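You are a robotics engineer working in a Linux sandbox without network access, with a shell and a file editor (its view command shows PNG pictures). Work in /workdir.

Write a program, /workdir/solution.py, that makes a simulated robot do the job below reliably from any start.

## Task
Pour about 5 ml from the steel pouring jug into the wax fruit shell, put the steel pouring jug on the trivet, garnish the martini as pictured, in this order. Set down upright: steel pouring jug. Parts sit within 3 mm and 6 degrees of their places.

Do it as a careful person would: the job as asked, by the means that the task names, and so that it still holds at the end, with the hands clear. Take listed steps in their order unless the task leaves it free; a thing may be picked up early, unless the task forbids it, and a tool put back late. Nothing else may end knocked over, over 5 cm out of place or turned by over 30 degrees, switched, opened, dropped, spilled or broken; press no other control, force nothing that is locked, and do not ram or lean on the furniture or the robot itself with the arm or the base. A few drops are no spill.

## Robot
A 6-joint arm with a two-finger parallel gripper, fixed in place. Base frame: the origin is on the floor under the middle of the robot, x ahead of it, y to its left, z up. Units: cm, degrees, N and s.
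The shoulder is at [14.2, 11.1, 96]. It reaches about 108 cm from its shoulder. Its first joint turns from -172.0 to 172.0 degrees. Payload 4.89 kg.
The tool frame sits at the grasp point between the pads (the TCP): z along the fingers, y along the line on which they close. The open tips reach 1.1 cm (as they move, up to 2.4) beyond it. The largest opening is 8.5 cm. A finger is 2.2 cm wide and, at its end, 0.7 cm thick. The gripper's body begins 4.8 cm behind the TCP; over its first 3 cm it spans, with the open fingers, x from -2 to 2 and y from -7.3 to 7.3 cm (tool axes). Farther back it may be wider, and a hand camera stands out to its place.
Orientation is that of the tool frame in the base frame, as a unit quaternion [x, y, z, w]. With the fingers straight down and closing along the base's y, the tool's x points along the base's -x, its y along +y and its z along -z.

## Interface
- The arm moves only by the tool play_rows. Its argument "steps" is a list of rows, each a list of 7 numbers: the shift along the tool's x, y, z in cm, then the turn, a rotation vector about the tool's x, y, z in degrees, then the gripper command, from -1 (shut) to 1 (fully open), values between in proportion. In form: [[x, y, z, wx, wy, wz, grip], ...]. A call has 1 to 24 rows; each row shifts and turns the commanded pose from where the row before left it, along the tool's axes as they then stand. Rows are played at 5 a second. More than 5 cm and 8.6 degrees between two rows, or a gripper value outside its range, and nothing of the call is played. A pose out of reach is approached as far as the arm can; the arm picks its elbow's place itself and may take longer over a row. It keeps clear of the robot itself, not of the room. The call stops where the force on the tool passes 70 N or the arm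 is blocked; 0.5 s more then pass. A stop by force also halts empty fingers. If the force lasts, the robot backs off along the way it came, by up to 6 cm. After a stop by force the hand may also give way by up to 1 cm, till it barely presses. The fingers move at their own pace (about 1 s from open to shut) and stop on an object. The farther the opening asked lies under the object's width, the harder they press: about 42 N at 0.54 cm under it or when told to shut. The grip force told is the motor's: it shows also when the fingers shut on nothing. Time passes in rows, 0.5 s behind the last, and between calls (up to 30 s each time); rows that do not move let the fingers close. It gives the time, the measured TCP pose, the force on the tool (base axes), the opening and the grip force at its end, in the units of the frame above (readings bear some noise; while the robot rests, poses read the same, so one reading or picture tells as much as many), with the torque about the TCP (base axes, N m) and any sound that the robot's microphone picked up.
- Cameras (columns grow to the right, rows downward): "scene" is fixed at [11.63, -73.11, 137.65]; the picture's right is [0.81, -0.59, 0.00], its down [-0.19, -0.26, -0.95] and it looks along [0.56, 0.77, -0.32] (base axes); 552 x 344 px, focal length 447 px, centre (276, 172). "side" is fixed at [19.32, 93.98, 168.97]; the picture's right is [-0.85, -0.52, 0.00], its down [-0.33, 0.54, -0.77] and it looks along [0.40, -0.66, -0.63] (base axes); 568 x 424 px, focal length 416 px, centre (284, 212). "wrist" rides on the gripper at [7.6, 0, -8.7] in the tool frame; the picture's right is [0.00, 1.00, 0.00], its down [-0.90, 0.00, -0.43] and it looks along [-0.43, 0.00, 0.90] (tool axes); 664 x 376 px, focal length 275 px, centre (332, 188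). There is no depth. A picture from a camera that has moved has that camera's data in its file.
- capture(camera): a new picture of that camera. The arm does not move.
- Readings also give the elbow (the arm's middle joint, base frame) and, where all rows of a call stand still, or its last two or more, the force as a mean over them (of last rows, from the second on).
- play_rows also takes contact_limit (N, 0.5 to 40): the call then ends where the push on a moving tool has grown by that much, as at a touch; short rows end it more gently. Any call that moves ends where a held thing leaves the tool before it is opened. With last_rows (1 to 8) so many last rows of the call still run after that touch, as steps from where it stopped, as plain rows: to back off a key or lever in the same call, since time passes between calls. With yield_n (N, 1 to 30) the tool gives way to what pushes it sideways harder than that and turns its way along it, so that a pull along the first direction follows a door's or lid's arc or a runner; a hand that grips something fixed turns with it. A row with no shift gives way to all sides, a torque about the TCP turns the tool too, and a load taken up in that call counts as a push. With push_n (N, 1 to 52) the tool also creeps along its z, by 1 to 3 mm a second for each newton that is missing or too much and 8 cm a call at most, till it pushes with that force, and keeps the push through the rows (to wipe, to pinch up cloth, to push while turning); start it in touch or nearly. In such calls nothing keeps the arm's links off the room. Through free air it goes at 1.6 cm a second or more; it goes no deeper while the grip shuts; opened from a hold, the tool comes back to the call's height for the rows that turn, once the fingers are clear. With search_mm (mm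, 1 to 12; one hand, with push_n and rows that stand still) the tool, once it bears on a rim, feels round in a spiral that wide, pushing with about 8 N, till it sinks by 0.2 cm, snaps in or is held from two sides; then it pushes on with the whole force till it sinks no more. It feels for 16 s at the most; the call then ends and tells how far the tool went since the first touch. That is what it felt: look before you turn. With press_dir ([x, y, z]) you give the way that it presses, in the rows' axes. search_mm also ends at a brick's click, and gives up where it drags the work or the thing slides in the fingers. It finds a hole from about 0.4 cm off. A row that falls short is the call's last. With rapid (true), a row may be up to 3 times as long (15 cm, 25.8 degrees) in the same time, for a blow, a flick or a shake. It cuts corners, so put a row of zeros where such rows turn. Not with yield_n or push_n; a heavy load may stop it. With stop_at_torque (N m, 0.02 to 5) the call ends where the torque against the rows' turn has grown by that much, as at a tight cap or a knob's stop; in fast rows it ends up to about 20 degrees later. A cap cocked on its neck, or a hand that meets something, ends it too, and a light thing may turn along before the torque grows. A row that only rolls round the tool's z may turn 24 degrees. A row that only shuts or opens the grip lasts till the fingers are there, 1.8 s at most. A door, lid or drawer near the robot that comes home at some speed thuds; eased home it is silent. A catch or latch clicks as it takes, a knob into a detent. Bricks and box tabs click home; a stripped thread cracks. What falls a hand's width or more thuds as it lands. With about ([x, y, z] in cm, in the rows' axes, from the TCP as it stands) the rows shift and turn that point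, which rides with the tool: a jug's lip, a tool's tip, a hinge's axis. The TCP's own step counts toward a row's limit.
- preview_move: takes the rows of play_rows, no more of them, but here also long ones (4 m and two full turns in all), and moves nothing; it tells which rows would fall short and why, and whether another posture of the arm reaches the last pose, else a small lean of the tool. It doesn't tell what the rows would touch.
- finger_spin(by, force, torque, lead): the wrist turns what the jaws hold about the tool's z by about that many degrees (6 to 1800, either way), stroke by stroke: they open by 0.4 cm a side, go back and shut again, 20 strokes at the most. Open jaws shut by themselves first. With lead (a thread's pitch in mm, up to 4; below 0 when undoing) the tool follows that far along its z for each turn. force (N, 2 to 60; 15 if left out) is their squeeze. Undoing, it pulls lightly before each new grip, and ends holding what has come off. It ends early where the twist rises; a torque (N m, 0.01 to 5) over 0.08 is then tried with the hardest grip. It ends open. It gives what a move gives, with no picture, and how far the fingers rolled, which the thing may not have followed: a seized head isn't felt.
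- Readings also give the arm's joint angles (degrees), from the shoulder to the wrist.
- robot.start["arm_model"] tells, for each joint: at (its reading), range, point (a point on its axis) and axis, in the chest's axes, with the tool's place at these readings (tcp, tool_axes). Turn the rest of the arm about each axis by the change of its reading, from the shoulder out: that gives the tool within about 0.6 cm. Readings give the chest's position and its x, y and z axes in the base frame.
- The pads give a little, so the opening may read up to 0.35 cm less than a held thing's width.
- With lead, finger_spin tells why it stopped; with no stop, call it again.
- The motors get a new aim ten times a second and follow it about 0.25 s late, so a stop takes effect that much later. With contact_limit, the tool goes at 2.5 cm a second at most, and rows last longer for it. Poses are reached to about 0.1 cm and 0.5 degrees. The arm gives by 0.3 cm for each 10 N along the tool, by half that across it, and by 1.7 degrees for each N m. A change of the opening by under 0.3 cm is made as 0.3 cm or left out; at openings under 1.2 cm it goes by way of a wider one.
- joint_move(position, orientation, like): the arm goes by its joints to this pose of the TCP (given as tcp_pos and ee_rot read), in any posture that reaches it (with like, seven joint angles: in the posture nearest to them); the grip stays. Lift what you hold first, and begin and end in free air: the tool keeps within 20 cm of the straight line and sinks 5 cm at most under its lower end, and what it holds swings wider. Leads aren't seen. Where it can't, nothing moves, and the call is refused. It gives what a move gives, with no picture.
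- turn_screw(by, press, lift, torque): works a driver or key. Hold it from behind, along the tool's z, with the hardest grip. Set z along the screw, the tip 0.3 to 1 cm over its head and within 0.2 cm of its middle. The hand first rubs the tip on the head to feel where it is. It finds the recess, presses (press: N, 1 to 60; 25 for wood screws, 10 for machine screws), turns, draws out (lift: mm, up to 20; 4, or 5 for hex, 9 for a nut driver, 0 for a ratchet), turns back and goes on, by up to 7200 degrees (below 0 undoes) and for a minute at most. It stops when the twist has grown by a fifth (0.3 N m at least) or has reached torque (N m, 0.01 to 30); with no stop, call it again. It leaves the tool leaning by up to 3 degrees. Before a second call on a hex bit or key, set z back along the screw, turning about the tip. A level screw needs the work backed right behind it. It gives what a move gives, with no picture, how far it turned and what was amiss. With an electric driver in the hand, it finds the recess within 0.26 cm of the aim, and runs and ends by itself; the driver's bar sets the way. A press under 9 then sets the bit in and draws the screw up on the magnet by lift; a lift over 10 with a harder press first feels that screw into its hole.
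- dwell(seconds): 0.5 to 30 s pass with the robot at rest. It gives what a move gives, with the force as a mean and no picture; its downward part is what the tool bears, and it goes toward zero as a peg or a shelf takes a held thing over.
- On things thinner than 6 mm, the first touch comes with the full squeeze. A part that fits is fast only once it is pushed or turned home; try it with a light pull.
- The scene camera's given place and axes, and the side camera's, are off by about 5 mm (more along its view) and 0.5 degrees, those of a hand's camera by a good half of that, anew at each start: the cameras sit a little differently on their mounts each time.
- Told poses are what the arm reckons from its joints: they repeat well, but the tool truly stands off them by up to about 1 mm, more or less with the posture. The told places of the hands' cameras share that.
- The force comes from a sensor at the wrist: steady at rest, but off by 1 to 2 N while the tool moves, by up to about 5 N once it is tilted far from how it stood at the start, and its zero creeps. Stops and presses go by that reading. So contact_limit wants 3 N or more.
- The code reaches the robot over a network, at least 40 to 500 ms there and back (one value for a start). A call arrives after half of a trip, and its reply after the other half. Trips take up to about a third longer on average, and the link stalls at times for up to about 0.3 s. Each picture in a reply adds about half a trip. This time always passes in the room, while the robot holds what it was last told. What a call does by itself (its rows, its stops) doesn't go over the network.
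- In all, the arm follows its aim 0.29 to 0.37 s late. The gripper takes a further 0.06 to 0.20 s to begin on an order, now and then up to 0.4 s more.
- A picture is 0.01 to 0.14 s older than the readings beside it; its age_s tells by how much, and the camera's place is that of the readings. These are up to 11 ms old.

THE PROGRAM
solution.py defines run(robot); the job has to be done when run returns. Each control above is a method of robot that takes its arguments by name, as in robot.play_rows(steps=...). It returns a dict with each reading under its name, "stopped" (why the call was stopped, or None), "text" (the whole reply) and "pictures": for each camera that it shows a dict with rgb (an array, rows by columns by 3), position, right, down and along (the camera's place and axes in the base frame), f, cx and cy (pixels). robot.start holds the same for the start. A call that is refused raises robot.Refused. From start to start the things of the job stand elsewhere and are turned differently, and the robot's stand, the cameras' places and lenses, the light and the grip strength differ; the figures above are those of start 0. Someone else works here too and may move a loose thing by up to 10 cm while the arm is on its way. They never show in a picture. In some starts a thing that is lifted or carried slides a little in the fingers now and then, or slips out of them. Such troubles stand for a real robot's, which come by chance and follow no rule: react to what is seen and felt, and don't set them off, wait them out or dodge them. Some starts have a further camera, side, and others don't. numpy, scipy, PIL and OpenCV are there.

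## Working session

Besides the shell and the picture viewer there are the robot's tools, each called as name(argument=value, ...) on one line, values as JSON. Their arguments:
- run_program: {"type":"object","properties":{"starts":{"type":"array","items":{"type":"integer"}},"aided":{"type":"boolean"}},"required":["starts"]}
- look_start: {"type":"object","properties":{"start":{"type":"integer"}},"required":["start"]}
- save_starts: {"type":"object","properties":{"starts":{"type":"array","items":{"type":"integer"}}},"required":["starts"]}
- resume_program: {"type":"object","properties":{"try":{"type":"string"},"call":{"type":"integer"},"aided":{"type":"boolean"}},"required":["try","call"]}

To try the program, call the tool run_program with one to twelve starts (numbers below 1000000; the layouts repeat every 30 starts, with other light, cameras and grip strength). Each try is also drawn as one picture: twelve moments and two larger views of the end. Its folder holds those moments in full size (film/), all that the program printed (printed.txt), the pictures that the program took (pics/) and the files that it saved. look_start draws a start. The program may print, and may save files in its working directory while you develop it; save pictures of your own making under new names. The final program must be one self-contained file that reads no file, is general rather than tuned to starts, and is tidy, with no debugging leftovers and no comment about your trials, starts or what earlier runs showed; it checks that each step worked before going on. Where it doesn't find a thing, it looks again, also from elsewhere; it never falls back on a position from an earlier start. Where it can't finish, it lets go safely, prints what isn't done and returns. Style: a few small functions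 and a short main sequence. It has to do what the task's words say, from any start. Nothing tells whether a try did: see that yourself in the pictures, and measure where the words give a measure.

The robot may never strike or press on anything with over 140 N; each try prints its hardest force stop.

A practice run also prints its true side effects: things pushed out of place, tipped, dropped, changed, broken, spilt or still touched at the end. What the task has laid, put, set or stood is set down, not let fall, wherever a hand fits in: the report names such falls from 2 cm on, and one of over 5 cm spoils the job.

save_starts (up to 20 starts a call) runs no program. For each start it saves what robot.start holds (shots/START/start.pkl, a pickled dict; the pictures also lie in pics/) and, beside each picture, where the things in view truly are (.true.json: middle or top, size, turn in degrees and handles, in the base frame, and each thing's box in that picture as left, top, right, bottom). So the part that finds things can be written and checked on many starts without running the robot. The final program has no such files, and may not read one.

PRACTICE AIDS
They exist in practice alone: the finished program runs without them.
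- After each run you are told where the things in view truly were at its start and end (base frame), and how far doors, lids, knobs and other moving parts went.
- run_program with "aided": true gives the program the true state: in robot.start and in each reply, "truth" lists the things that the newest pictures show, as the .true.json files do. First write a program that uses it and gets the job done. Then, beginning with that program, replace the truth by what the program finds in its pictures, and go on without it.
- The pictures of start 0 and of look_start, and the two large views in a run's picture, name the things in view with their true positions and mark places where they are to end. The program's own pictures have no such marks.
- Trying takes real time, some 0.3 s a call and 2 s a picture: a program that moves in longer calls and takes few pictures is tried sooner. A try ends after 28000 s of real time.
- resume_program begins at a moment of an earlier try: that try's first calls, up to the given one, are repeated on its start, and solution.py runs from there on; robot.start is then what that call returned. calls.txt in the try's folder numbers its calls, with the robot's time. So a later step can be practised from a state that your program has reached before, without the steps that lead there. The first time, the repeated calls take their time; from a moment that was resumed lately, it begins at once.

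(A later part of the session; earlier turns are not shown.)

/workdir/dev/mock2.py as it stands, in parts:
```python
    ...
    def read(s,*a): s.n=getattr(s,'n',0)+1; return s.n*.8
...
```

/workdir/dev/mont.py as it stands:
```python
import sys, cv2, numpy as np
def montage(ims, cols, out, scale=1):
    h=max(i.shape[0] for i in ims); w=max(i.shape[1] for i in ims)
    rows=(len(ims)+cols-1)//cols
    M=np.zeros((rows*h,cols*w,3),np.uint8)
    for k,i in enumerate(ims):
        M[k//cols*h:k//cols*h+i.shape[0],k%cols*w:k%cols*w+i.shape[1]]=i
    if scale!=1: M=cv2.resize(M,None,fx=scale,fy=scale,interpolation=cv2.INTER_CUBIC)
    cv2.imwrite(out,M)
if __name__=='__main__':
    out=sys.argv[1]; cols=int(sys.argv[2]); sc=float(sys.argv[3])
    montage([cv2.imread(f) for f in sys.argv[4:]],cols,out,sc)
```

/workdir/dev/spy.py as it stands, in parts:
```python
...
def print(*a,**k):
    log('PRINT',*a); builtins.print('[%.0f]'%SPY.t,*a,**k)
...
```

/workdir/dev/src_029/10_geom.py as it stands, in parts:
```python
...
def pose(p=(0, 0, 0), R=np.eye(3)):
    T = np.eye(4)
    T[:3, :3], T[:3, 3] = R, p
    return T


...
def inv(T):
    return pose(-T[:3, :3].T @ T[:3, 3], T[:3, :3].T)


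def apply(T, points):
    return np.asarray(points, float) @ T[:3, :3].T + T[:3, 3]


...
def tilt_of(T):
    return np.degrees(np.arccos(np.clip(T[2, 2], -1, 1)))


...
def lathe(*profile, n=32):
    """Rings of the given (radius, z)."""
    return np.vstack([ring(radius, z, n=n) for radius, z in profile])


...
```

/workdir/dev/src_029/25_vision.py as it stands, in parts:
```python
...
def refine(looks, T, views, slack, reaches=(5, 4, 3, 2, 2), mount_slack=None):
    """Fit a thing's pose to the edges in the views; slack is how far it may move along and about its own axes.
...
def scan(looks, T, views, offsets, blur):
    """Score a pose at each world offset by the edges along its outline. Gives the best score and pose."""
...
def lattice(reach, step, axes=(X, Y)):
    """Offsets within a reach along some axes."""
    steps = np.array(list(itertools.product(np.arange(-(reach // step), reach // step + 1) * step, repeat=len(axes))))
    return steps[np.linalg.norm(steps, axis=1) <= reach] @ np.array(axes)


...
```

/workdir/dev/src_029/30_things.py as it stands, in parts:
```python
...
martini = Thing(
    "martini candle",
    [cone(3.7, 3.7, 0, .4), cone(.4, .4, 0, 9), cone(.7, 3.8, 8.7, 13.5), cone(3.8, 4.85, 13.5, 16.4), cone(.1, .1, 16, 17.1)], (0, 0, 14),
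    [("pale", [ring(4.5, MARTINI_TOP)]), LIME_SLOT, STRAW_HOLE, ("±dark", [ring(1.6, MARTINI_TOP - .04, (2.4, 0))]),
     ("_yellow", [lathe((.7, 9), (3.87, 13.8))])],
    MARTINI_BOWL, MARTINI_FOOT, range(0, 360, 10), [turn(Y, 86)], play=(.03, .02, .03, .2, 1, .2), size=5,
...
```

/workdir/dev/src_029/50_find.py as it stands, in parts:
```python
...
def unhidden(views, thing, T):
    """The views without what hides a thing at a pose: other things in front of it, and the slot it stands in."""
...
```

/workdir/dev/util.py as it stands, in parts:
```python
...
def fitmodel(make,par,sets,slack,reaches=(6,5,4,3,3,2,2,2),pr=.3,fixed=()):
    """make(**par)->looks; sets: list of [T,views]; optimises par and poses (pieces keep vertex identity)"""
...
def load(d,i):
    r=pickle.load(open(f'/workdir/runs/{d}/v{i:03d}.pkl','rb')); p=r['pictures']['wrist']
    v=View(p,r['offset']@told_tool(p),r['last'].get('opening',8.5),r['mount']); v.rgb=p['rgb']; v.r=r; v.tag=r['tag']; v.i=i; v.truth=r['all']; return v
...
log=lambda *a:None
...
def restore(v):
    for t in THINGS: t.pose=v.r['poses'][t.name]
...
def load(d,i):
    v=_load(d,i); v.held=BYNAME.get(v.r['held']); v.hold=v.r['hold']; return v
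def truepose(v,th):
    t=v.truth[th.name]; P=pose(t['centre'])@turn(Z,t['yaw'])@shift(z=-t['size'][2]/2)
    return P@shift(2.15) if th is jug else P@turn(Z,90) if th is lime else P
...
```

View /workdir/dev/o.png

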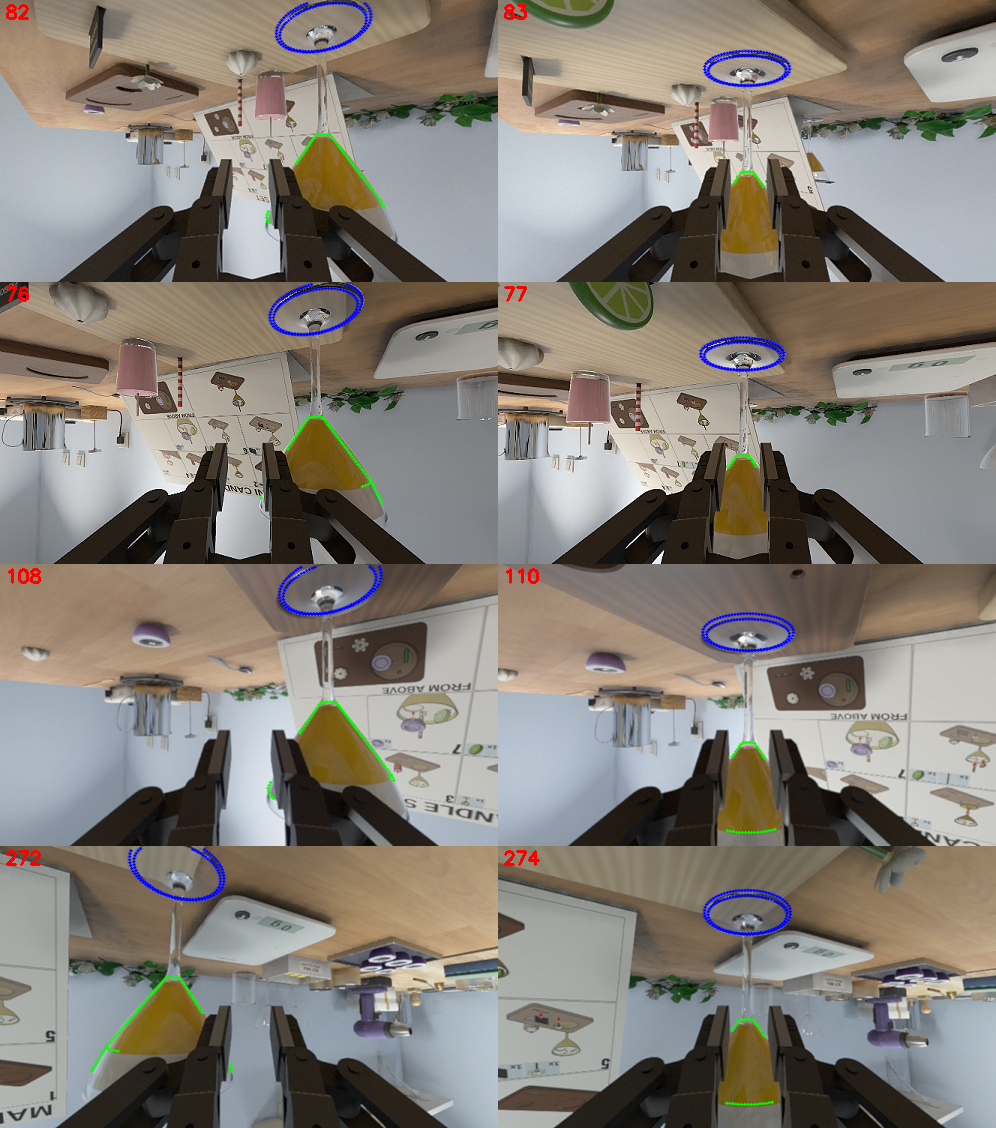

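```bash
cd /workdir && sed -n 80,94p dev/util.py | cut -c1-200; cat > dev/t29.py <<'EOF'
from util import *
import re
up=[];lying=[]
for f in sorted(glob.glob('runs/02[3589]_start*/log.txt')):
    t=open(f).read(); d=f.split('/')[1]
    for m in re.finditer(r'plan martini.*\n.* v(\d+) c\d+ refit martini candle (\S+) (\[.*\]) (\d)',t):
        i,n=int(m[1]),int(m[4]); V=[load(d,k) for k in range(i-n+1,i+1)]; restore(V[-1])
        if tilt_of(martini.pose)>15:
            T=martini.pose; V+=[load(d,k) for k in range(i-n-2,i-n+1)]; lying.append([T,list(unhidden(V,martini,T))])
        elif len(up)<22 and apply(inv(martini.pose),V[-1].camera[:3,3])[2]<12:
            T=truepose(V[-1],martini); T[2,3]=martini.pose[2,3]; up.append([T,list(unhidden(V,martini,T))])
def make(r0,z0,r1,z1,r2,z2): return [("yellow", [lathe((r0, z0), (r1, z1))]), ("_grey", [lathe((r1, z1), (r2, z2))])]
def score(L):
    a=np.array([refine(L,scan(L,T,V,lattice(.46,.15),2)[1],V,[.2,.2,0,0,0,0])[0] for T,V in up])
    b=[refine(L,T,V,[.4,.4,.4,6,6,0],(7,5,4,3,2,2)) for T,V in lying]
    print('up min %.2f med %.2f'%(a.min(),np.median(a)),'lying',np.array([x[0] for x in b]).round(2),np.array([tilt_of(x[1]) for x in b]).round(1),flush=True)
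p=dict(r0=.55,z0=9,r1=3.9,z1=13.95,r2=4.7,z2=15.8); score(make(**p))
r=fitmodel(make,p,[list(s) for s in up[:14]],[.05,.05,.02,.01,.01,.01]); print(r); r=r if isinstance(r,dict) else r[0]; score(make(**r))
r=fitmodel(make,p,[list(s) for s in lying],[.3,.3,.3,3,3,.01]); print(r); r=r if isinstance(r,dict) else r[0]; score(make(**r))
EOF
time OMP_NUM_THREADS=2 python dev/t29.py 2>&1 | cut -c1-260
```

```text
                    o,cl=edge_offsets(v,sh,nr,uv,reach); A.append(J);b.append(o);w.append(cl)
        A,b,w=map(np.concatenate,(A,b,w)); sl=[slack]*len(sets) if np.ndim(slack)==1 else slack
        prior=1/np.maximum(np.r_[[pr]*len(names),np.ravel(sl)],1e-4)**2
        sofar=np.r_[[par[k]-p0[k] for k in names],np.ravel([step_of(inv(a)@s[0]) for a,s in zip(T0,sets)])]; x=np.zeros(n)
        for s in reach*np.array([.8,.6,.4,.3,.3]):
            W=w/(1+((b-A@x)/s)**2)**2; x=np.linalg.solve(A.T*W@A+np.diag(prior),A.T@(W*b)-prior*sofar)
        for j,k in enumerate(names): par[k]+=x[j]
        for si,s in enumerate(sets): s[0]=s[0]@nudge(x[len(names)+6*si:][:6])
    print({k:round(float(v),3) for k,v in par.items()},'support %.2f'%np.mean(w*(abs(b-A@x)<1)))
    for a,s in zip(T0,sets): print('   ',step_of(inv(a)@s[0]))
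    return par
def BOARD_(bx=-6,by=1,br=3.9,sx=6,sy=3,sr=1.93,hx=.9,hy=-4.1,hr=.25,lx=7.6,ly=-4.2,ll=2.63,lw=.21):
    return [('±brown',[rounded(12,7,1.5,1.8)]),('dark',[ring(br,1.8,(bx,by))]),('dark',[ring(sr,1.8,(sx,sy))]),('dark',[ring(hr,1.8,(hx,hy))]),('dark',[block((lx-ll,lx+ll),(ly-lw,ly+lw),[1.8])])]


up min 0.28 med 0.41 lying [0.54 0.46 0.63 0.65 0.64 0.59 0.73 0.45] [88.1 87.4 88.1 87.5 87.1 86.  86.6 87.8]
{'r0': 0.846, 'z0': 9.361, 'r1': 3.931, 'z1': 13.969, 'r2': 4.807, 'z2': 15.914} support 0.46
    [ 0.052  0.079  0.034 -0.001  0.     0.   ]
    [-0.07  -0.046 -0.016  0.    -0.     0.   ]
    [ 0.028 -0.014 -0.011  0.     0.    -0.   ]
    [ 0.069  0.024  0.001 -0.     0.001  0.   ]
    [ 0.012 -0.026 -0.     0.     0.     0.   ]
    [ 0.006  0.05   0.021 -0.     0.    -0.   ]
    [-0.056  0.069 -0.044 -0.    -0.     0.   ]
    [ 0.022 -0.043  0.022  0.     0.     0.   ]
    [-0.013  0.01  -0.021 -0.     0.    -0.   ]
    [-0.031  0.095 -0.003 -0.001 -0.    -0.   ]
    [ 0.045  0.041 -0.014 -0.     0.    -0.   ]
    [ 0.06  -0.023  0.018  0.     0.    -0.   ]
    [-0.05  -0.098  0.004  0.001 -0.     0.   ]
    [-0.036 -0.013  0.011  0.    -0.     0.   ]
{'r0': np.float64(0.8459817010810131), 'z0': np.float64(9.36133154594049), 'r1': np.float64(3.931286240183189), 'z1': np.float64(13.969397354903313), 'r2': np.float64(4.806676052767734), 'z2': np.float64(15.914310769933502)}
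up min 0.25 med 0.45 lying [0.46 0.37 0.41 0.59 0.54 0.45 0.57 0.35] [85.9 87.4 87.9 85.9 85.9 86.8 85.5 87.9]
{'r0': 0.501, 'z0': 8.968, 'r1': 3.91, 'z1': 13.961, 'r2': 4.659, 'z2': 15.84} support 0.57
    [ 0.142  0.025  0.024  0.11  -0.588  0.   ]
    [ 0.068 -0.039 -0.001 -0.127 -0.305 -0.   ]
    [ 0.021  0.005  0.003 -0.114 -0.03  -0.   ]
    [ 0.179  0.046  0.024  0.166 -0.828 -0.   ]
    [ 0.105 -0.029  0.008 -0.214 -0.391 -0.   ]
    [ 0.01   0.014 -0.009 -0.083  0.015  0.   ]
    [ 0.138 -0.073  0.013 -0.307 -0.588  0.   ]
    [-0.077  0.032 -0.043  0.041  0.287  0.   ]
{'r0': np.float64(0.5005255387138576), 'z0': np.float64(8.967518776336682), 'r1': np.float64(3.9100767101943865), 'z1': np.float64(13.961395859490315), 'r2': np.float64(4.659216391448593), 'z2': np.float64(15.840349990497199)}
up min 0.26 med 0.40 lying [0.56 0.47 0.65 0.67 0.66 0.59 0.74 0.47] [87.9 87.3 87.4 87.  87.  85.9 86.5 88.1]
real	0m6.067s
user	0m7.433s
sys	0m0.416s
```

```bash
cd /workdir && cat build.sh && wc -l src/*.py && grep -nE '(^|[^a-zA-Z_.])(log|note)\(' src/*.py | wc -l
```

```text
#!/bin/sh
cd /workdir; cat src/[1-8]*.py dev/spy.py "$@" > solution.py
  102 src/10_geom.py
  110 src/20_arm.py
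  193 src/25_vision.py
  217 src/30_things.py
  141 src/40_hand.py
  190 src/50_find.py
  300 src/60_place.py
  117 src/70_pour.py
   30 src/80_main.py
 1400 total
22
```

```bash
cd /workdir && cat src/10_geom.py src/20_arm.py
```

```text
import contextlib
import copy
import functools
import itertools
from dataclasses import dataclass, replace

import cv2
import numpy as np
from scipy import ndimage, optimize
from scipy.spatial.transform import Rotation

# ---------------------------------------------------------------- geometry (cm, degrees, 4 x 4 poses)

X, Y, Z = np.eye(3)


def unit(v):
    v = np.asarray(v, float)
    return v / np.maximum(np.linalg.norm(v, axis=-1, keepdims=True), 1e-9)


def pose(p=(0, 0, 0), R=np.eye(3)):
    T = np.eye(4)
    T[:3, :3], T[:3, 3] = R, p
    return T


def shift(x=0., y=0., z=0.):
    return pose((x, y, z))


def turn(axis, degrees=1.):
    return pose(R=cv2.Rodrigues(np.radians(np.asarray(axis, float) * degrees))[0])


def nudge(step):
    """The pose of a shift followed by a rotation vector."""
    return pose(step[:3]) @ turn(step[3:6])


def step_of(T):
    return np.r_[T[:3, 3], Rotation.from_matrix(T[:3, :3]).as_rotvec(degrees=True)]


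def inv(T):
    return pose(-T[:3, :3].T @ T[:3, 3], T[:3, :3].T)


def apply(T, points):
    return np.asarray(points, float) @ T[:3, :3].T + T[:3, 3]


def wrap(angle, period=360.):
    return (angle + period / 2) % period - period / 2


def bearing(v):
    return np.degrees(np.arctan2(v[1], v[0]))


def tilt_of(T):
    return np.degrees(np.arccos(np.clip(T[2, 2], -1, 1)))


def ring(radius, z=0., centre=(0, 0), n=48):
    a = np.linspace(0, 2 * np.pi, n, endpoint=False)
    return np.c_[centre[0] + radius * np.cos(a), centre[1] + radius * np.sin(a), np.full(n, z)]


def lathe(*profile, n=32):
    """Rings of the given (radius, z)."""
    return np.vstack([ring(radius, z, n=n) for radius, z in profile])


def block(xs, ys, zs):
    return np.array(list(itertools.product(xs, ys, zs)), float)


def balls(a, b, radius, end_radius=None):
    """A row of spheres (x, y, z, r) from a to b."""
    n = int(np.linalg.norm(np.subtract(b, a)) / max(radius, .5)) + 2
    return np.linspace([*a, radius], [*b, end_radius or radius], n)


def carried(T, spheres):
    return np.c_[apply(T, spheres[:, :3]), spheres[:, 3]]


def line(A, B, pace=1., extra_turn=0., eased=False):
    """Poses from A to B, one for each row; the turn about the vertical may go the other way round."""
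    q = Rotation.from_matrix((B @ inv(A))[:3, :3]).as_quat()
    spin = wrap(2 * np.degrees(np.arctan2(q[2], q[3]))) + extra_turn
    rest = step_of(inv(turn(Z, spin) @ A) @ B)[3:]
    rows = max(np.linalg.norm((B - A)[:3, 3]) / 4.5, np.hypot(spin, np.linalg.norm(rest)) / 7.6) / pace
    shares = np.linspace(0, 1, int(rows * (1.6 if eased else 1)) + 2)[1:]
    return [pose(A[:3, 3] + s * (B - A)[:3, 3], (turn(Z, spin * s) @ A @ turn(rest, s))[:3, :3])
            for s in (np.sin(shares * np.pi / 2) ** 2 if eased else shares)]


def apart(A, B):
    """The distance and the angle between two poses."""
    return np.linalg.norm(step_of(inv(A) @ B).reshape(2, 3), axis=1)


# ---------------------------------------------------------------- the arm's build

SHOULDER, UPPER_ARM, FOREARM, WRIST_SIDE, WRIST_STEP, HAND = np.array([6., 0, 96]), 42.5, 39.2, 13.4, 10., 24.2
JOINT_RANGE = np.array([[-160, -80, 16, -58, 16, -168], [160, 100, 152, 250, 164, 168]])
FULL_OPEN, TABLE = 8.5, 90.
FINGERS_DOWN = turn(Y, 180)


def joints(T):
    """The joint angles for a tool pose, elbow up; None if it is out of reach."""
    w = T[:3, 3] - HAND * T[:3, 2] - SHOULDER
    if np.hypot(w[0], w[1]) < 22:
        return None
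    base = np.arctan2(w[1], w[0]) - np.arcsin(WRIST_SIDE / np.hypot(w[0], w[1]))
    c, s = np.cos(base), np.sin(base)
    x, z, w = np.array([T[:3, 0], T[:3, 2], w]) @ [[c, -s, 0], [s, c, 0], [0, 0, 1]]
    pitch = np.arctan2(-z[0], -z[2])
    u = np.array([np.cos(pitch), 0, -np.sin(pitch)])
    j = w - WRIST_STEP * u
    c = (j[0] ** 2 + j[2] ** 2 - UPPER_ARM ** 2 - FOREARM ** 2) / (2 * UPPER_ARM * FOREARM)
    if abs(c) > 1:
        return None
    elbow = np.arccos(c)
    lift = np.arctan2(j[0], j[2]) - np.arctan2(FOREARM * np.sin(elbow), UPPER_ARM + FOREARM * c)
    roll = np.arctan2(np.linalg.det([x, u, z]), -x @ u)
    q = np.degrees([base, lift, elbow, lift + elbow - pitch, np.arccos(np.clip(z[1], -1, 1)), roll])
    return q if ((q > JOINT_RANGE[0]) & (q < JOINT_RANGE[1])).all() else None


def effort(A, B):
    """How far the joints turn between two tool poses, in whole turns."""
    a, b = joints(A), joints(B)
    return 1. if a is None or b is None else abs(a - b).max() / 360


def links(q):
    """The poses of the elbow and of the first wrist joint."""
    elbow = pose(SHOULDER) @ turn(Z, q[0]) @ turn(Y, q[1]) @ shift(z=UPPER_ARM) @ turn(Y, q[2])
    return elbow, elbow @ shift(z=FOREARM) @ turn(Y, -q[3])


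def tip_reach(opening):
    """How far the finger tips lie beyond the TCP."""
    return np.sqrt(5.7 ** 2 - (opening / 2 - .6) ** 2) - 3.3


FOREARM_BALLS = balls((0, .7, 0), (0, .7, FOREARM), 6.5, 5.5)
WRIST_BALLS = np.vstack([balls((0, -1, 0), (0, WRIST_SIDE, 0), 5.5), balls((-3, WRIST_SIDE, 0), (WRIST_STEP, WRIST_SIDE, 0), 5.3)])
BODY_BALLS = np.vstack([balls((0, 0, -12), (0, 0, -27), 4.4), balls((0, -2, -6.8), (0, 2, -6.8), 2.4),
                        balls((-4.4, 0, -9.9), (-4.4, 0, -11), 2.2), balls((4, 0, -12), (7, 0, -10.5), 1.2),
                        balls((8.2, -.6, -10.1), (8.2, .6, -10.1), 2.3)])


@functools.cache
def hand_balls(opening):
    tip, y = tip_reach(opening), opening / 2
    finger = np.vstack([balls((x, y + .38, tip - .38), (x, y + .55, tip - 3.6), .4, .58) for x in (-.7, .7)] +
                       [balls((x, y + 1.3, tip - 4.6), (x, y * .55 + 3.4, tip - 6.2), 1.3) for x in (-.8, .8)] +
                       [balls((0, y * .55 + 3.6, tip - 6.4), (0, y * .2 + 4.8, -8.6), 1.9)] +
                       [balls((x, y + .8, tip - 4.8), (x, 1.3, -7.5), 1.) for x in (-1, 1)])
    return np.vstack([BODY_BALLS, finger, finger * [1, -1, 1, 1]])


def slab(half_x, half_y, bottom, top, centre=(0, 0)):
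    return [*centre, half_x, half_y, .01, .01, bottom, top]


def cone(bottom_radius, top_radius, bottom, top, centre=(0, 0)):
    return [*centre, 0, 0, bottom_radius, top_radius, bottom, top]


def skin(solids):
    """Points on slabs and cones, as spheres of no size."""
    rings = [(ring(r0 + s * (r1 - r0), z0 + s * (z1 - z0), n=16 if r1 > 1 else 5), a, b, x, y)
             for x, y, a, b, r0, r1, z0, z1 in solids for s in np.linspace(0, 1, int((z1 - z0) / 2.5) + 2)]
    points = np.vstack([p + np.sign(p) * [a, b, 0] + [x, y, 0] for p, a, b, x, y in rings])
    return np.c_[points, np.zeros(len(points))]


class Space:
    """The table and the solids on it, given as (pose, solids) pairs."""

    def __init__(self, placed, table=TABLE):
        self.table = table
        frames = np.array([inv(T @ shift(*solid[:2])) for T, solids in placed for solid in solids]).reshape(-1, 4, 4)
        self.turns, self.shifts = frames[:, :3, :3], frames[:, :3, 3:]
        self.sizes = np.reshape([solid[2:] for _, solids in placed for solid in solids], (-1, 6)).T[:, :, None]

    def gap(self, spheres):
        x, y, z = (self.turns @ spheres[:, :3].T + self.shifts).transpose(1, 0, 2)
        a, b, r0, r1, z0, z1 = self.sizes
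        level, flare = z.clip(z0, z1), (r1 - r0) / (z1 - z0)
        side = (np.hypot((abs(x) - a).clip(0), (abs(y) - b).clip(0)) - r0 - flare * (level - z0)) / np.hypot(1, flare)
        distance = np.hypot(side.clip(0), z - level).min(0, initial=99)
        return (np.minimum(distance, spheres[:, 2] - self.table) - spheres[:, 3]).min()

    def room(self, T, opening, load=np.zeros((0, 4))):
        """How clear of the solids the arm and its load are at a tool pose; -9 if the robot can't take it."""
        q = joints(T)
        if q is None:
            return -9.
        elbow, wrist = links(q)
        hand = carried(T, np.vstack([hand_balls(round(opening, 1)), load]))
        x, y, z = apply(inv(elbow), hand[:, :3]).T
        from_forearm = (np.sqrt(x ** 2 + y ** 2 + (z - z.clip(0, FOREARM)) ** 2) - hand[:, 3]).min()
        if from_forearm < 5.5 or apply(elbow, WRIST_SIDE * Y)[0] < -12:
            return -9.
        return self.gap(np.vstack([carried(elbow, FOREARM_BALLS), carried(wrist, WRIST_BALLS), hand]))
```

```bash
cd /workdir && cat src/25_vision.py src/30_things.py
```

```text
# ---------------------------------------------------------------- pictures and outline fitting

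MOUNT = pose((7.62, 0, -8.64), np.array([[0, 1, 0], [-.9028, 0, -.4301], [-.4301, 0, .9028]]).T)
SHADES = dict(  # weights of the logarithms of red, green and blue
    dark=(-.33, -.33, -.33), light=(.33, .33, .33), pale=(-.6, .1, .9), grey=(-1.1, 0, 1.3), steel=(-1, -.2, .7), black=(-.6, -.3, .3),
    pink=(1.6, -3.4, 1.8), mint=(-1.2, 1.9, -.6), green=(-.9, 1.3, -.4), yellow=(.5, .5, -1), red=(.9, -.9, 0), brown=(.1, -.9, .3),
    blue=(-1, 0, 1), violet=(.3, -1.5, 1.2), straw=(-2.4, 3.3, -.7))


def sample(image, uv):
    """Interpolated picture values at pixel places of any shape."""
    if uv.size == 0:
        return np.zeros(uv.shape[:-1])
    places = np.asarray(uv, np.float32).reshape(-1, uv.shape[-2] if uv.ndim > 1 else 1, 2)
    return cv2.remap(image, places, None, cv2.INTER_LINEAR, borderMode=cv2.BORDER_REPLICATE).reshape(uv.shape[:-1])


def told_tool(picture):
    """The tool pose that goes with a wrist picture."""
    axes = np.array([picture["right"], picture["down"], picture["along"]]).T
    return pose(picture["position"], Rotation.from_matrix(axes).as_matrix()) @ inv(MOUNT)


def finger_pieces(opening):
    """Convex pieces that cover the fingers in a wrist picture."""
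    tip, y = tip_reach(opening), opening / 2
    pad = block((-1.12, 1.12), (y, y + .75), (tip - 3.8, tip))
    back = np.vstack([block((-.8, .8), (y + .7, y + 1.3), (tip - 4, tip - .6)), block((-1, 1), (y, y + 2.4), (tip - 5, tip - 3.8))])
    link = np.vstack([block((-2, 2), (y + .2, y + 2.9), (tip - 5.5, tip - 3.7)), block((-2, 2), (y * .4, y * .5 + 5.2), (-7.4, -6))])
    body = block((-2, 2), (-4, 4), (-7.4, -4.8))
    return [piece * [1, side, 1] for piece in (pad, back, link) for side in (1, -1)] + [body]


class View:
    """A wrist picture, the pose of the tool that took it and the mask of what the hand leaves free."""

    def __init__(self, picture, tool, opening, mount):
        self.tool, self.f, self.cx, self.cy = tool, float(picture["f"]), float(picture["cx"]) - .5, float(picture["cy"]) - .5
        self.log, self.shades, self.floor = np.log(picture["rgb"].astype(np.float32) + 12), {}, 0.
        self.remount(mount)
        self.free = np.pad(np.ones(np.subtract(self.log.shape[:2], 6), np.float32), 3)
        self.free = self.behind(tool, finger_pieces(opening)).free

    def remount(self, mount):
        self.mount, self.camera = mount, self.tool @ mount

    def behind(self, T, pieces):
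        """The same view without what some convex pieces hide."""
        view, cover = copy.copy(self), np.zeros_like(self.free)
        for piece in pieces:
            cv2.fillConvexPoly(cover, cv2.convexHull(self.project(apply(T, piece)).round().astype(np.int32)), 1)
        view.free = self.free * (1 - cv2.dilate(cover, np.ones((5, 5))))
        return view

    def project(self, points, camera=None):
        return self.pixels(apply(inv(self.camera if camera is None else camera), points))

    def pixels(self, q):
        """The picture places of points in the camera's frame."""
        scale = self.f / np.maximum(q[..., 2], .5)
        return np.stack([q[..., 0] * scale + self.cx, q[..., 1] * scale + self.cy], -1)

    def shade(self, name, blur=.7):
        key = name.strip("±_"), blur
        if key not in self.shades:
            if len(self.shades) > 7:
                self.shades.clear()
            self.shades[key] = cv2.GaussianBlur(self.log @ np.float32(SHADES[key[0]]), None, blur)
        return self.shades[key]


def moved(T, looks):
    return [(shade, [apply(T, piece) for piece in pieces]) for shade, pieces in looks]


def outline(view, T, pieces, spacing, covers):
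    """Points (in the thing's frame), outward picture normals and pixels along the outline of a union of convex pieces."""
    hulls, points, normals, owners = [], [], [], []
    for k, piece in enumerate([*pieces, *covers]):
        uv = view.project(apply(T, piece)).astype(np.float32)
        order = cv2.convexHull(uv, returnPoints=False)[:, 0]
        order = np.r_[order, order[0]]
        sides = np.diff(uv[order], axis=0)
        run = np.r_[0, np.cumsum(np.linalg.norm(sides, axis=1))]
        at = np.linspace(0, run[-1], int(np.clip(run[-1] / spacing, 8, 300)), endpoint=False) + 1e-3
        side_normals = unit(sides[:, ::-1] * [1, -1])
        hulls.append((side_normals, np.sum(side_normals * uv[order[:-1]], 1)))
        points.append(np.array([np.interp(at, run, c) for c in piece[order].T]).T)
        normals.append(side_normals[np.searchsorted(run, at).clip(1, len(sides)) - 1])
        owners.append(np.full(len(at), k))
    points, normals, owners = map(np.concatenate, (points, normals, owners))
    uv = view.project(apply(T, points))
    shown = (owners < len(pieces)) & (apply(T, points)[:, 2] > view.floor)
    for k, (side_normals, offsets) in enumerate(hulls):
        shown &= (owners == k) | ((uv @ side_normals.T - offsets).max(1) > .3)
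    return points[shown], normals[shown], uv[shown]


def edges(view, T, looks, spacing=2.5, masked=True):
    """For each look (shade, pieces) of a thing that shows: its number, its shade and its outline.

    A shade with ± may be stronger or weaker than its background; one with _ lies behind the first look."""
    for k, (shade, pieces) in enumerate(looks):
        found = outline(view, T, pieces, spacing, looks[0][1] * ("_" in shade))
        shown = sample(view.free, found[2]) > (.9 if masked else -1)
        if shown.sum() > 2:
            yield k, shade, *(part[shown] for part in found)


def edge_offsets(view, shade, normals, uv, reach):
    """How far along each normal the nearest strong edge lies, and how clear it is (0 to 1)."""
    steps = np.arange(-reach - 1, reach + 1.01, .5)
    places = uv[:, None] + steps[:, None] * normals[:, None]
    profile = ndimage.uniform_filter1d(sample(view.shade(shade), places), 3, axis=0, mode="nearest")
    drop = (profile[:, :-4] - profile[:, 4:]) * (sample(view.free, places[:, 2:-2]) > .9)
    drop, steps = abs(drop) if "±" in shade else drop, steps[2:-2]
    best = (drop * np.exp(-.5 * (steps / reach) ** 2))[:, 1:-1].argmax(1) + 1
    left, peak, right = (drop[np.arange(len(uv)), best + k] for k in (-1, 0, 1))
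    fine = .25 * (right - left) / np.maximum(2 * peak - left - right, 1e-6)
    return steps[best] + fine.clip(-.5, .5), np.clip(peak / .12 - .15, 0, 1) * (abs(fine) < .5)


def motion(project):
    """Pixel motion per unit of each of the six pose steps."""
    return (np.stack([project(D) for D in SMALL_STEPS], -1) - project(np.eye(4))[..., None]) * 1e2


SMALL_STEPS = [nudge(step) for step in np.eye(6) * 1e-2]


def refine(looks, T, views, slack, reaches=(5, 4, 3, 2, 2), mount_slack=None):
    """Fit a thing's pose to the edges in the views; slack is how far it may move along and about its own axes.

    With mount_slack the views' camera may move on the hand, too. Gives the share of the outline on edges and the pose."""
    start, mount, swell = T, views[0].mount, np.eye(len(looks))
    prior = 1 / np.maximum(np.r_[slack, mount_slack or [0] * 6, [.15] * len(looks)], 1e-4) ** 2
    for reach in reaches:
        rows, found = [], []
        for view in views:
            for k, shade, points, normals, uv in edges(view, T, looks):
                by_thing = motion(lambda D: view.project(apply(T @ D, points)))
                by_mount = motion(lambda D: view.project(apply(T, points), view.tool @ D @ view.mount)) if mount_slack else 0 * by_thing
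                rows.append(np.c_[np.einsum("nk,nkj->nj", normals, np.dstack([by_thing, by_mount])), swell[[k] * len(uv)]])
                found.append(edge_offsets(view, shade, normals, uv, reach))
        if not rows:
            return 0., start
        rows, (offsets, clear) = np.vstack(rows), np.hstack(found)
        so_far = np.r_[step_of(inv(start) @ T), step_of(views[0].mount @ inv(mount)), [0] * len(looks)]
        step = np.zeros(len(prior))
        for scale in reach * np.array([.7, .5, .4, .35, .35]):
            weights = clear / (1 + ((offsets - rows @ step) / scale) ** 2) ** 2
            step = np.linalg.solve(rows.T * weights @ rows + np.diag(prior), rows.T @ (weights * offsets) - prior * so_far)
        T = T @ nudge(step[:6])
        for view in views if mount_slack else ():
            view.remount(nudge(step[6:12]) @ view.mount)
    return np.sum(clear * (abs(offsets - rows @ step) < 1.2)) / (len(clear) + 15), T


def scan(looks, T, views, offsets, blur):
    """Score a pose at each world offset by the edges along its outline. Gives the best score and pose."""
    total, count = np.zeros((2, len(offsets)))
    for view in views:
        if sample(view.free, view.project(apply(T, looks[0][1][0]).mean(0) + offsets)).any() or len(views) < 4:
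            for _, shade, points, normals, _ in edges(view, T, looks, 3 * blur, masked=False):
                uv = view.pixels(np.float32(apply(inv(view.camera) @ T, points)) + np.float32(offsets @ view.camera[:3, :3])[:, None])
                image, out = view.shade(shade, blur * .7), np.float32(blur * normals)
                drop, seen = sample(image, uv - out) - sample(image, uv + out), sample(view.free, uv)
                total += (np.tanh((abs(drop) - .03 if "±" in shade else drop) / .15) * seen).sum(1)
                count += seen.sum(1) * .8 + .2 * len(points)
    scores = total / (count + 15)
    return scores.max(), pose(offsets[scores.argmax()]) @ T


def best(scored, count=1):
    return sorted(scored, key=lambda pair: -pair[0])[:count]


def lattice(reach, step, axes=(X, Y)):
    """Offsets within a reach along some axes."""
    steps = np.array(list(itertools.product(np.arange(-(reach // step), reach // step + 1) * step, repeat=len(axes))))
    return steps[np.linalg.norm(steps, axis=1) <= reach] @ np.array(axes)


def mount_by_pads(view):
    """The camera's place on the hand, from where it sees the open pads."""
    face = np.array([[x * side, 4.29, z] for x, z in ((1.12, -2.7), (1.12, .7), (.79, 1.11)) for side in (1, -1)])
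    pad = np.vstack([face, face + [0, .11, 0]])
    looks, bare = [("dark", [pad, pad * [1, -1, 1]])], copy.copy(view)
    bare.free = np.float32(np.indices(view.free.shape)[0] < view.project(apply(view.tool, [1.1, 4.3, -2.1]))[1])
    guess = scan(looks, view.tool, [bare], lattice(1.1, .15, (X, Y, Z)), 2)[1]
    return inv(refine(looks, guess, [bare], [.3, .3, .3, 0, 0, 0])[1]) @ view.tool @ view.mount


# ---------------------------------------------------------------- the things, each in a frame at the middle of its foot

@dataclass(eq=False)
class Thing:
    name: str
    solids: list                # slabs and cones that cover it
    middle: tuple = (0, 0, 0)   # the point to look at
    looks: list = ()            # (shade, convex pieces) pairs
    side_looks: list = ()       # the same when it lies or is seen from the side, where they differ
    held_looks: list = ()       # the same when it is in the hand
    yaws: list = (0,)           # the turns that tell its upright poses apart
    falls: list = ()            # the ways it lies when it has fallen over
    rolls: list = (0,)          # the turns about its y that leave it the same
    slack: tuple = (0, 0, 5)    # how freely it tilts and turns when upright
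    play: tuple = ()            # how freely it then shifts and turns between the pads
    sunk: float = 0.            # how much of its foot a slot may hide
    size: float = 2.            # about half its width
    grips: list = ()            # (cost, tool pose, width)
    margin: float = .08         # how clear of other things the fingers must stay
    seat: "Seat" = None         # where it belongs
    seated: bool = False
    place: np.ndarray = None    # its pose in the room or, once seated, on its base
    home: np.ndarray = None     # its pose in the slot it was first taken from
    sure: bool = False          # whether a close look has borne the pose out

    @property
    def pose(self):
        return self.seat.base.pose @ self.place if self.seated else self.place

    @pose.setter
    def pose(self, T):
        self.place = inv(self.seat.base.pose) @ T if self.seated else T

    def mark_seated(self, seated):
        T, self.seated = self.pose, seated
        self.pose = T

    def centre(self):
        return apply(self.pose, self.middle)

    def pieces(self):
        return [skin([solid])[:, :3] for solid in self.solids]


@dataclass
class Seat:
    base: Thing
    mouth: np.ndarray       # a thing's pose on the base as it begins to enter
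    depth: float
    period: int = 15        # the turn after which it sits the same
    askew: float = 0.       # the cost of setting it down at other turns; 0 if it doesn't go in then
    look: tuple = ()        # the shade and the outline of a close-fitting hole, on the base
    radius: float = 0.      # half the length of a long or wide foot that goes into it
    lean: np.ndarray = None  # how the thing leans as it is let go, if not upright

    def pose(self, yaw=0., height=0.):
        """The thing's pose at a height over its seat."""
        return self.base.pose @ self.mouth @ turn(Z, yaw) @ shift(z=height - self.depth) @ (np.eye(4) if self.lean is None else self.lean)

    def yaws(self):
        misses = {yaw: abs(wrap(yaw, self.period)) for yaw in ALL_ROUND}
        return [(self.askew * (miss > 0) * (1 + miss / 90), yaw) for yaw, miss in misses.items() if self.askew or not miss]


def grips(point, width, azimuths, leans, *depths, ideal=0.):
    """Ways to hold a thing with the finger tips a depth beyond a point, deep ones preferred; a positive lean raises the camera."""
    return [(abs(lean - ideal) / 40 + 3 * (max(depths) - depth),
             pose(point) @ turn(Z, azimuth) @ FINGERS_DOWN @ turn(Y, lean) @ shift(z=depth - tip_reach(width)), width)
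            for azimuth in azimuths for lean in leans for depth in depths]


def flat_grips(height, width, azimuth, thickness, leans=(45, 60)):
    """Ways to pinch up a thing that lies flat, with one corner of the pads at a height up its side."""
    return [(3 + 5 * short + 2 * (lean == 90), shift(z=height) @ turn(Z, azimuth + half_turn) @ shift(side * (short - thickness / 2)) @
             FINGERS_DOWN @ turn(Y, side * lean) @ shift(-.79 * side, 0, -tip_reach(width)), width)
            for half_turn in (0, 180) for side in (1, -1) for lean in leans for short in (-.03, .04, .11, .18, .25)]


def petals(count, foot, reach, top):
    oval = ring(1, n=14)
    along = (1 + oval[:, 0]) / 2
    petal = np.c_[.1 + (reach - .1) * along, .54 * oval[:, 1], foot + (top - foot) * along]
    return [apply(turn(Z, 360 / count * k), petal) for k in range(count)]


def swirl_lobes():
    profile = (1.58, .07), (1.75, .37), (1.71, .92), (1.22, 1.45), (.31, 2.07), (0, 2.07), (0, .07)
    lobe = np.array([apply(turn(Z, angle + 1 - 13 * z), [radius * share, 0, z])
                     for radius, z in profile for angle, share in ((-22.5, .83), (-8, .96), (0, 1), (8, .96), (22.5, .83))])
    return [apply(turn(Z, 45 * k), lobe) for k in range(8)]


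def uneven_ring(radii, z):
    return ring(np.interp(np.linspace(0, len(radii), 48, endpoint=False), range(len(radii)), radii, period=len(radii)), z)


def rounded_plate(half_x, half_y, radius, z):
    corner = ring(radius, z, n=24)
    return corner + np.sign(corner[:, :2].round(6)) @ [[half_x - radius, 0, 0], [0, half_y - radius, 0]]


ALL_ROUND = range(0, 360, 15)
LIP = np.array([6., 0, 15.5])
BOARD_TOP, GARNISH_TOP, MARTINI_TOP, TRIVET_TOP, WICK_TOP = 1.8, 1.4, 15.9, 1.8, 8.4
JUG_RIM = "steel", [np.vstack([ring(5.2, 15.5, n=96), LIP + [0, .33, 0], LIP - [0, .33, 0]])]
MARTINI_FOOT = [("light", [ring(3.41, .22, n=64)]), ("±light", [lathe((3.7, 0), (3.7, .16), n=64)])]
MARTINI_BOWL = [("yellow", [lathe((.55, 9), (3.9, 13.95))]), ("_grey", [lathe((3.9, 13.95), (4.7, MARTINI_TOP - .1))])]
SIGN_PLATE = "black", [block((-2.5, 2.5), (-.15, .15), (0, 4))]
SIGN_SLOT = "dark", [block((4.88, 10.14), (-4.4, -3.98), [BOARD_TOP - .09])]
STRAW_HOLE = "dark", [ring(.38, MARTINI_TOP - .04, (-1.2, 2.8), 16)]
LIME_SLOT = "dark", [block((-2.88, -2.12), (-2.47, .47), [MARTINI_TOP - .04])]
STRAW_BANDS = [lathe((.285, low), (.285, high), n=12) for low, high in zip([.06, *np.arange(1.3, 8)], [*np.arange(.7, 7), 7.94])]
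SHELL_WALL = np.array([2.1, 2.04, 2, 2.1, 2.07, 2.22, 2.23, 2.05, 2.15, 2.16, 2.17, 2.11, 2.15, 2.17, 2.17, 2.13])
SHELL_MOUTH = np.array([1.47, 1.47, 1.42, 1.42, 1.47, 1.42, 1.26, 1.5, 1.43, 1.35, 1.34, 1.35, 1.35, 1.41, 1.41, 1.45])

jug = Thing(
    "steel pouring jug", [cone(5.2, 5.2, 0, 15.5), cone(.5, 1.4, 12.5, 15.5, (4.6, 0)), slab(2.3, 1.2, 3.2, 14.3, (-7.4, 0))], (0, 0, 15.5),
    [JUG_RIM, ("±steel", [np.array([[x, y, z] for x, z in ((-5.6, 13.8), (-7.4, 14.25), (-8.9, 13)) for y in (-1.2, 1.2)])])],
    held_looks=[JUG_RIM, ("yellow", [ring(4.95, .9)])], yaws=range(0, 360, 6), play=(.15, .05, .1, 1, 1.5, 2), size=6,
    grips=[grip for side in (1, -1) for grip in grips(apply(turn(Z, side * 133), (5.1, 0, 13.8)), .6, [side * 223], [30], 1.9)])
shell = Thing(
    "wax fruit shell", [cone(1.7, 2.2, 0, 2.1)], (0, 0, 2),
    [("grey", [np.vstack([uneven_ring(SHELL_WALL * share, z) for share, z in ((.75, .2), (.91, .8), (1, 1.5), (1, 1.98))])]),
     ("dark", [uneven_ring(SHELL_MOUTH, 2.07)])],
    yaws=range(0, 360, 20), grips=grips((0, 0, 1.5), 4.2, ALL_ROUND, (0, -10, 10), .3))
trivet = Thing("trivet", [cone(9, 9, 0, TRIVET_TOP)], (0, 0, TRIVET_TOP), [("steel", [lathe((8.9, .9), (8.9, TRIVET_TOP))])], slack=(0, 0, 0), size=9)
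board = Thing(
    "serving board", [slab(12, 7, 0, BOARD_TOP)], (0, 0, BOARD_TOP),
    [("±brown", [rounded_plate(12, 7, 1.5, BOARD_TOP - .07)]), ("dark", [ring(.24, BOARD_TOP - .09, (.82, -4.03), 16)]), SIGN_SLOT],
    yaws=range(0, 360, 4), size=10)
martini = Thing(
    "martini candle",
    [cone(3.7, 3.7, 0, .4), cone(.4, .4, 0, 9), cone(.7, 3.8, 8.7, 13.5), cone(3.8, 4.85, 13.5, 16.4), cone(.1, .1, 16, 17.1)], (0, 0, 14),
    [("pale", [ring(4.5, MARTINI_TOP)]), LIME_SLOT, STRAW_HOLE, ("±dark", [ring(1.6, MARTINI_TOP - .04, (2.4, 0))]),
     ("_yellow", [lathe((.7, 9), (3.87, 13.8))])],
    MARTINI_BOWL, MARTINI_FOOT, range(0, 360, 10), [turn(Y, 86)], play=(.03, .02, .03, .2, 1, .2), size=5,
    grips=grips((0, 0, 6), .76, ALL_ROUND, (-56, -62, -68, 70, 80, 90), 1.5, ideal=-64))
shot = Thing(
    "shot glass candle", [cone(1.85, 2.15, 0, 5.75), cone(.1, .1, 5.7, WICK_TOP)], (0, 0, 3.3),
    [("pink", [ring(2.16, 5.72)]), ("_pink", [lathe((1.79, .84), (2.1, 5.4))]), ("mint", [lathe((.105, 5.9), (.105, WICK_TOP - .04), n=8)])],
    [("pink", [lathe((1.78, .84), (2.08, 5.7))])],
    falls=[turn(Y, 86)], slack=(.3, .3, 0), size=2.5,
    grips=grips((0, 0, 4.6), 4.2, ALL_ROUND, (0, -20, 20, -45, 45, -60, 60, 72, 82), 1.1, .5) +
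    grips((0, 0, 3.3), 4.05, (0, 15, 165, 180, 195, 345), (-45, 45, -60, 60, 72), 1.1, .5))
swirl = Thing(
    "wax cream swirl", [cone(1.6, 1.6, 0, .9), cone(1.6, .3, .9, 2)], (0, 0, 1), [("pale", swirl_lobes()), ("dark", [ring(.17, 2, n=12)])],
    yaws=(0, 15, 30), falls=[turn(Y, 35) @ turn(Z, roll) for roll in (0, 22)], grips=grips((0, 0, .6), 3.3, ALL_ROUND, (0, -10, 10, -20, 20, -35, 35, -50, 50), .35, .1))
blossom = Thing(
    "wax jasmine blossom", [cone(.17, .17, 0, 2.6), cone(.4, 1.8, 2.6, 3.4), cone(1.8, 1.3, 3.4, 4)], (0, 0, 3),
    [("grey", petals(6, 2.7, 1.86, 3.45) + [lathe((.2, 2.85), (1.08, 3.8), n=12)]), ("_green", [lathe((.1, 0), (.16, .12), (.16, 2.55), n=12)]),
     ("yellow", [lathe((.37, 3.15), (.18, 3.6), n=12)])],
    yaws=range(0, 60, 15), falls=[turn(Y, tilt) @ turn(Z, roll) for tilt in (43, 65) for roll in (0, 30)], slack=(3, 3, 8), sunk=1.1,
    grips=grips((0, 0, 3.45), 3.5, ALL_ROUND, range(-45, 61, 15), .8, .5, ideal=-20) +
    grips((0, 0, 3.45), 3.5, ALL_ROUND, [-60], .8, .5, ideal=90))
sign = Thing(
    "name sign", [slab(2.5, .15, 0, 4)], (0, 0, 2.5), [SIGN_PLATE],
    [SIGN_PLATE, ("light", [block((-2.1, 2.1), [.15], (2.93, 3.43))]), ("yellow", [block((-1.85, 1.85), [.15], (1.6, 2.33))])],
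    yaws=range(0, 180, 12), falls=[turn(X, 90)], slack=(2, 2, 5), sunk=1., size=2.5, margin=-.03,
    grips=grips((0, 0, 2.8), .3, (0, 180), (0, -15, 15, -30, 30), .7) + flat_grips(3.1, 5., 90, .3, (45, 60, 90)))
lime = Thing(
    "wax lime slice", [slab(1.7, .3, 0, 3.4)], (0, 0, 1.7),
    [("green", [apply(shift(z=1.7) @ turn(X, 90), lathe((1.68, -.2), (1.68, .2), (1.45, -.36), (1.45, .36)))])],
    yaws=range(0, 180, 15), falls=[turn(X, 90)], rolls=ALL_ROUND, slack=(2, 0, 5), sunk=.7, margin=0.,
    grips=grips((0, 0, 2.3), .6, (0, 180), (0, -15, 15, -30, 30), .6) + flat_grips(2.2, 3.4, 90, .6))
straw = Thing(
    "striped wax straw", [cone(.3, .3, 0, 8)], (0, 0, 4),
    [("red", STRAW_BANDS[1::2]), ("red", STRAW_BANDS[::2])], [("red", STRAW_BANDS), ("red", STRAW_BANDS[::7]), ("violet", [np.vstack(STRAW_BANDS)])],
    falls=[turn(Y, 90)], rolls=(0, 180), slack=(3, 3, 0), sunk=1.2, margin=0.,
    grips=grips((0, 0, 6.2), .6, ALL_ROUND, (0, -20, -45, 15), 1.4, ideal=-15) + flat_grips(5.5, .6, 0, .6))
garnish_board = Thing(
    "garnish board", [slab(12, 12, 0, GARNISH_TOP)], (0, 0, GARNISH_TOP), [("straw", [rounded_plate(12, 12, 1, GARNISH_TOP)])],
    yaws=range(0, 90, 4), size=12)
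leaflet = Thing(
    "leaflet", [slab(7 - .22 * z, 21.2, z, z + 3, (7 + .22 * z, 0)) for z in range(0, 27, 3)], (1, 0, 2),
    [("pale", [apply(turn(Y, 24), block([0], (-21, 21), (0, 29.7)))])], yaws=range(-12, 13, 2), size=12)
workshop = Thing(  # the fittings round the work, from the trivet's place
    "workshop", [slab(13, 20, 0, 14, (11, -33)), slab(40, 20, 0, 3, (0, -30)), slab(10, 20, 0, 24, (24, -15)), slab(10, 99, 0, 80, (42, 50)),
                 slab(7.5, 1.8, 0, 1.6, (.4, 32)), slab(11, 9, 0, 3, (1.5, 108)), slab(20, 20, 0, 16, (24, 137)), slab(20, 20, 0, 6, (9, 147))])

jug.seat = Seat(trivet, shift(z=TRIVET_TOP), 0)
martini.seat = Seat(board, shift(-6, 1.2, BOARD_TOP), .58, 360, 3, ("dark", [ring(3.8, BOARD_TOP - .15, (-6, 1.2), 64)]), 3.7)
shot.seat = Seat(board, shift(6, 3, BOARD_TOP), .7, look=("dark", [ring(1.9, BOARD_TOP - .15, (6, 3))]), radius=1.8)
swirl.seat = Seat(shot, shift(z=WICK_TOP), 2.7)
blossom.seat = Seat(board, shift(.82, -4.03, BOARD_TOP), 1.2, 60, .3, ("dark", [ring(.29, BOARD_TOP, (.82, -4.03), 16)]))
sign.seat = Seat(board, shift(7.51, -4.19, BOARD_TOP), 1., 180, look=SIGN_SLOT, radius=2.5)
straw.seat = Seat(martini, shift(-1.2, 2.8, MARTINI_TOP), 1.9, look=STRAW_HOLE)
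lime.seat = Seat(martini, shift(-2.5, -1, MARTINI_TOP) @ turn(Z, 90), .7, 180, look=LIME_SLOT)
shell.seat = Seat(martini, shift(2.4, 0, MARTINI_TOP), .3, 360, .2)
GARNISH = [martini, shot, swirl, blossom, sign, straw, lime, shell]
LOOSE = [jug, *GARNISH]
THINGS = LOOSE + [board, trivet, garnish_board, leaflet, workshop]
UNSEEN = [(shift(130, 0, TABLE), [slab(105, 200, 0, 19)])]    # where the tall things may be till they are found


def space(*without):
    """What the arm must keep clear of."""
    return Space(placed(*without) + UNSEEN)


def placed(*without):
    return [(thing.pose, thing.solids) for thing in THINGS if thing.pose is not None and thing not in without]


def rested(thing, T):
    """A pose of a thing, raised or lowered onto what it would rest on there."""
    if tilt_of(T) > 15:
        lowest = apply(T, np.vstack(thing.pieces()))[:, 2].min()
        return shift(z=np.clip(lowest, TABLE - .2, TABLE + BOARD_TOP) - lowest) @ T
    level, foot = TABLE, np.array([[T[0, 3], T[1, 3], TABLE + .5, 0]])
    for base, top in ((garnish_board, GARNISH_TOP - thing.sunk), (board, BOARD_TOP), (trivet, TRIVET_TOP)) if thing.seat else ():
        if base.pose is not None and Space([(base.pose, base.solids)], 0).gap(foot) == 0:
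            level = TABLE + top
    if thing.seat and thing.seat.base.pose is not None and np.linalg.norm((thing.seat.pose() - T)[:2, 3]) < 1.2:
        level = thing.seat.pose()[2, 3]
    return shift(z=level - T[2, 3]) @ T
```

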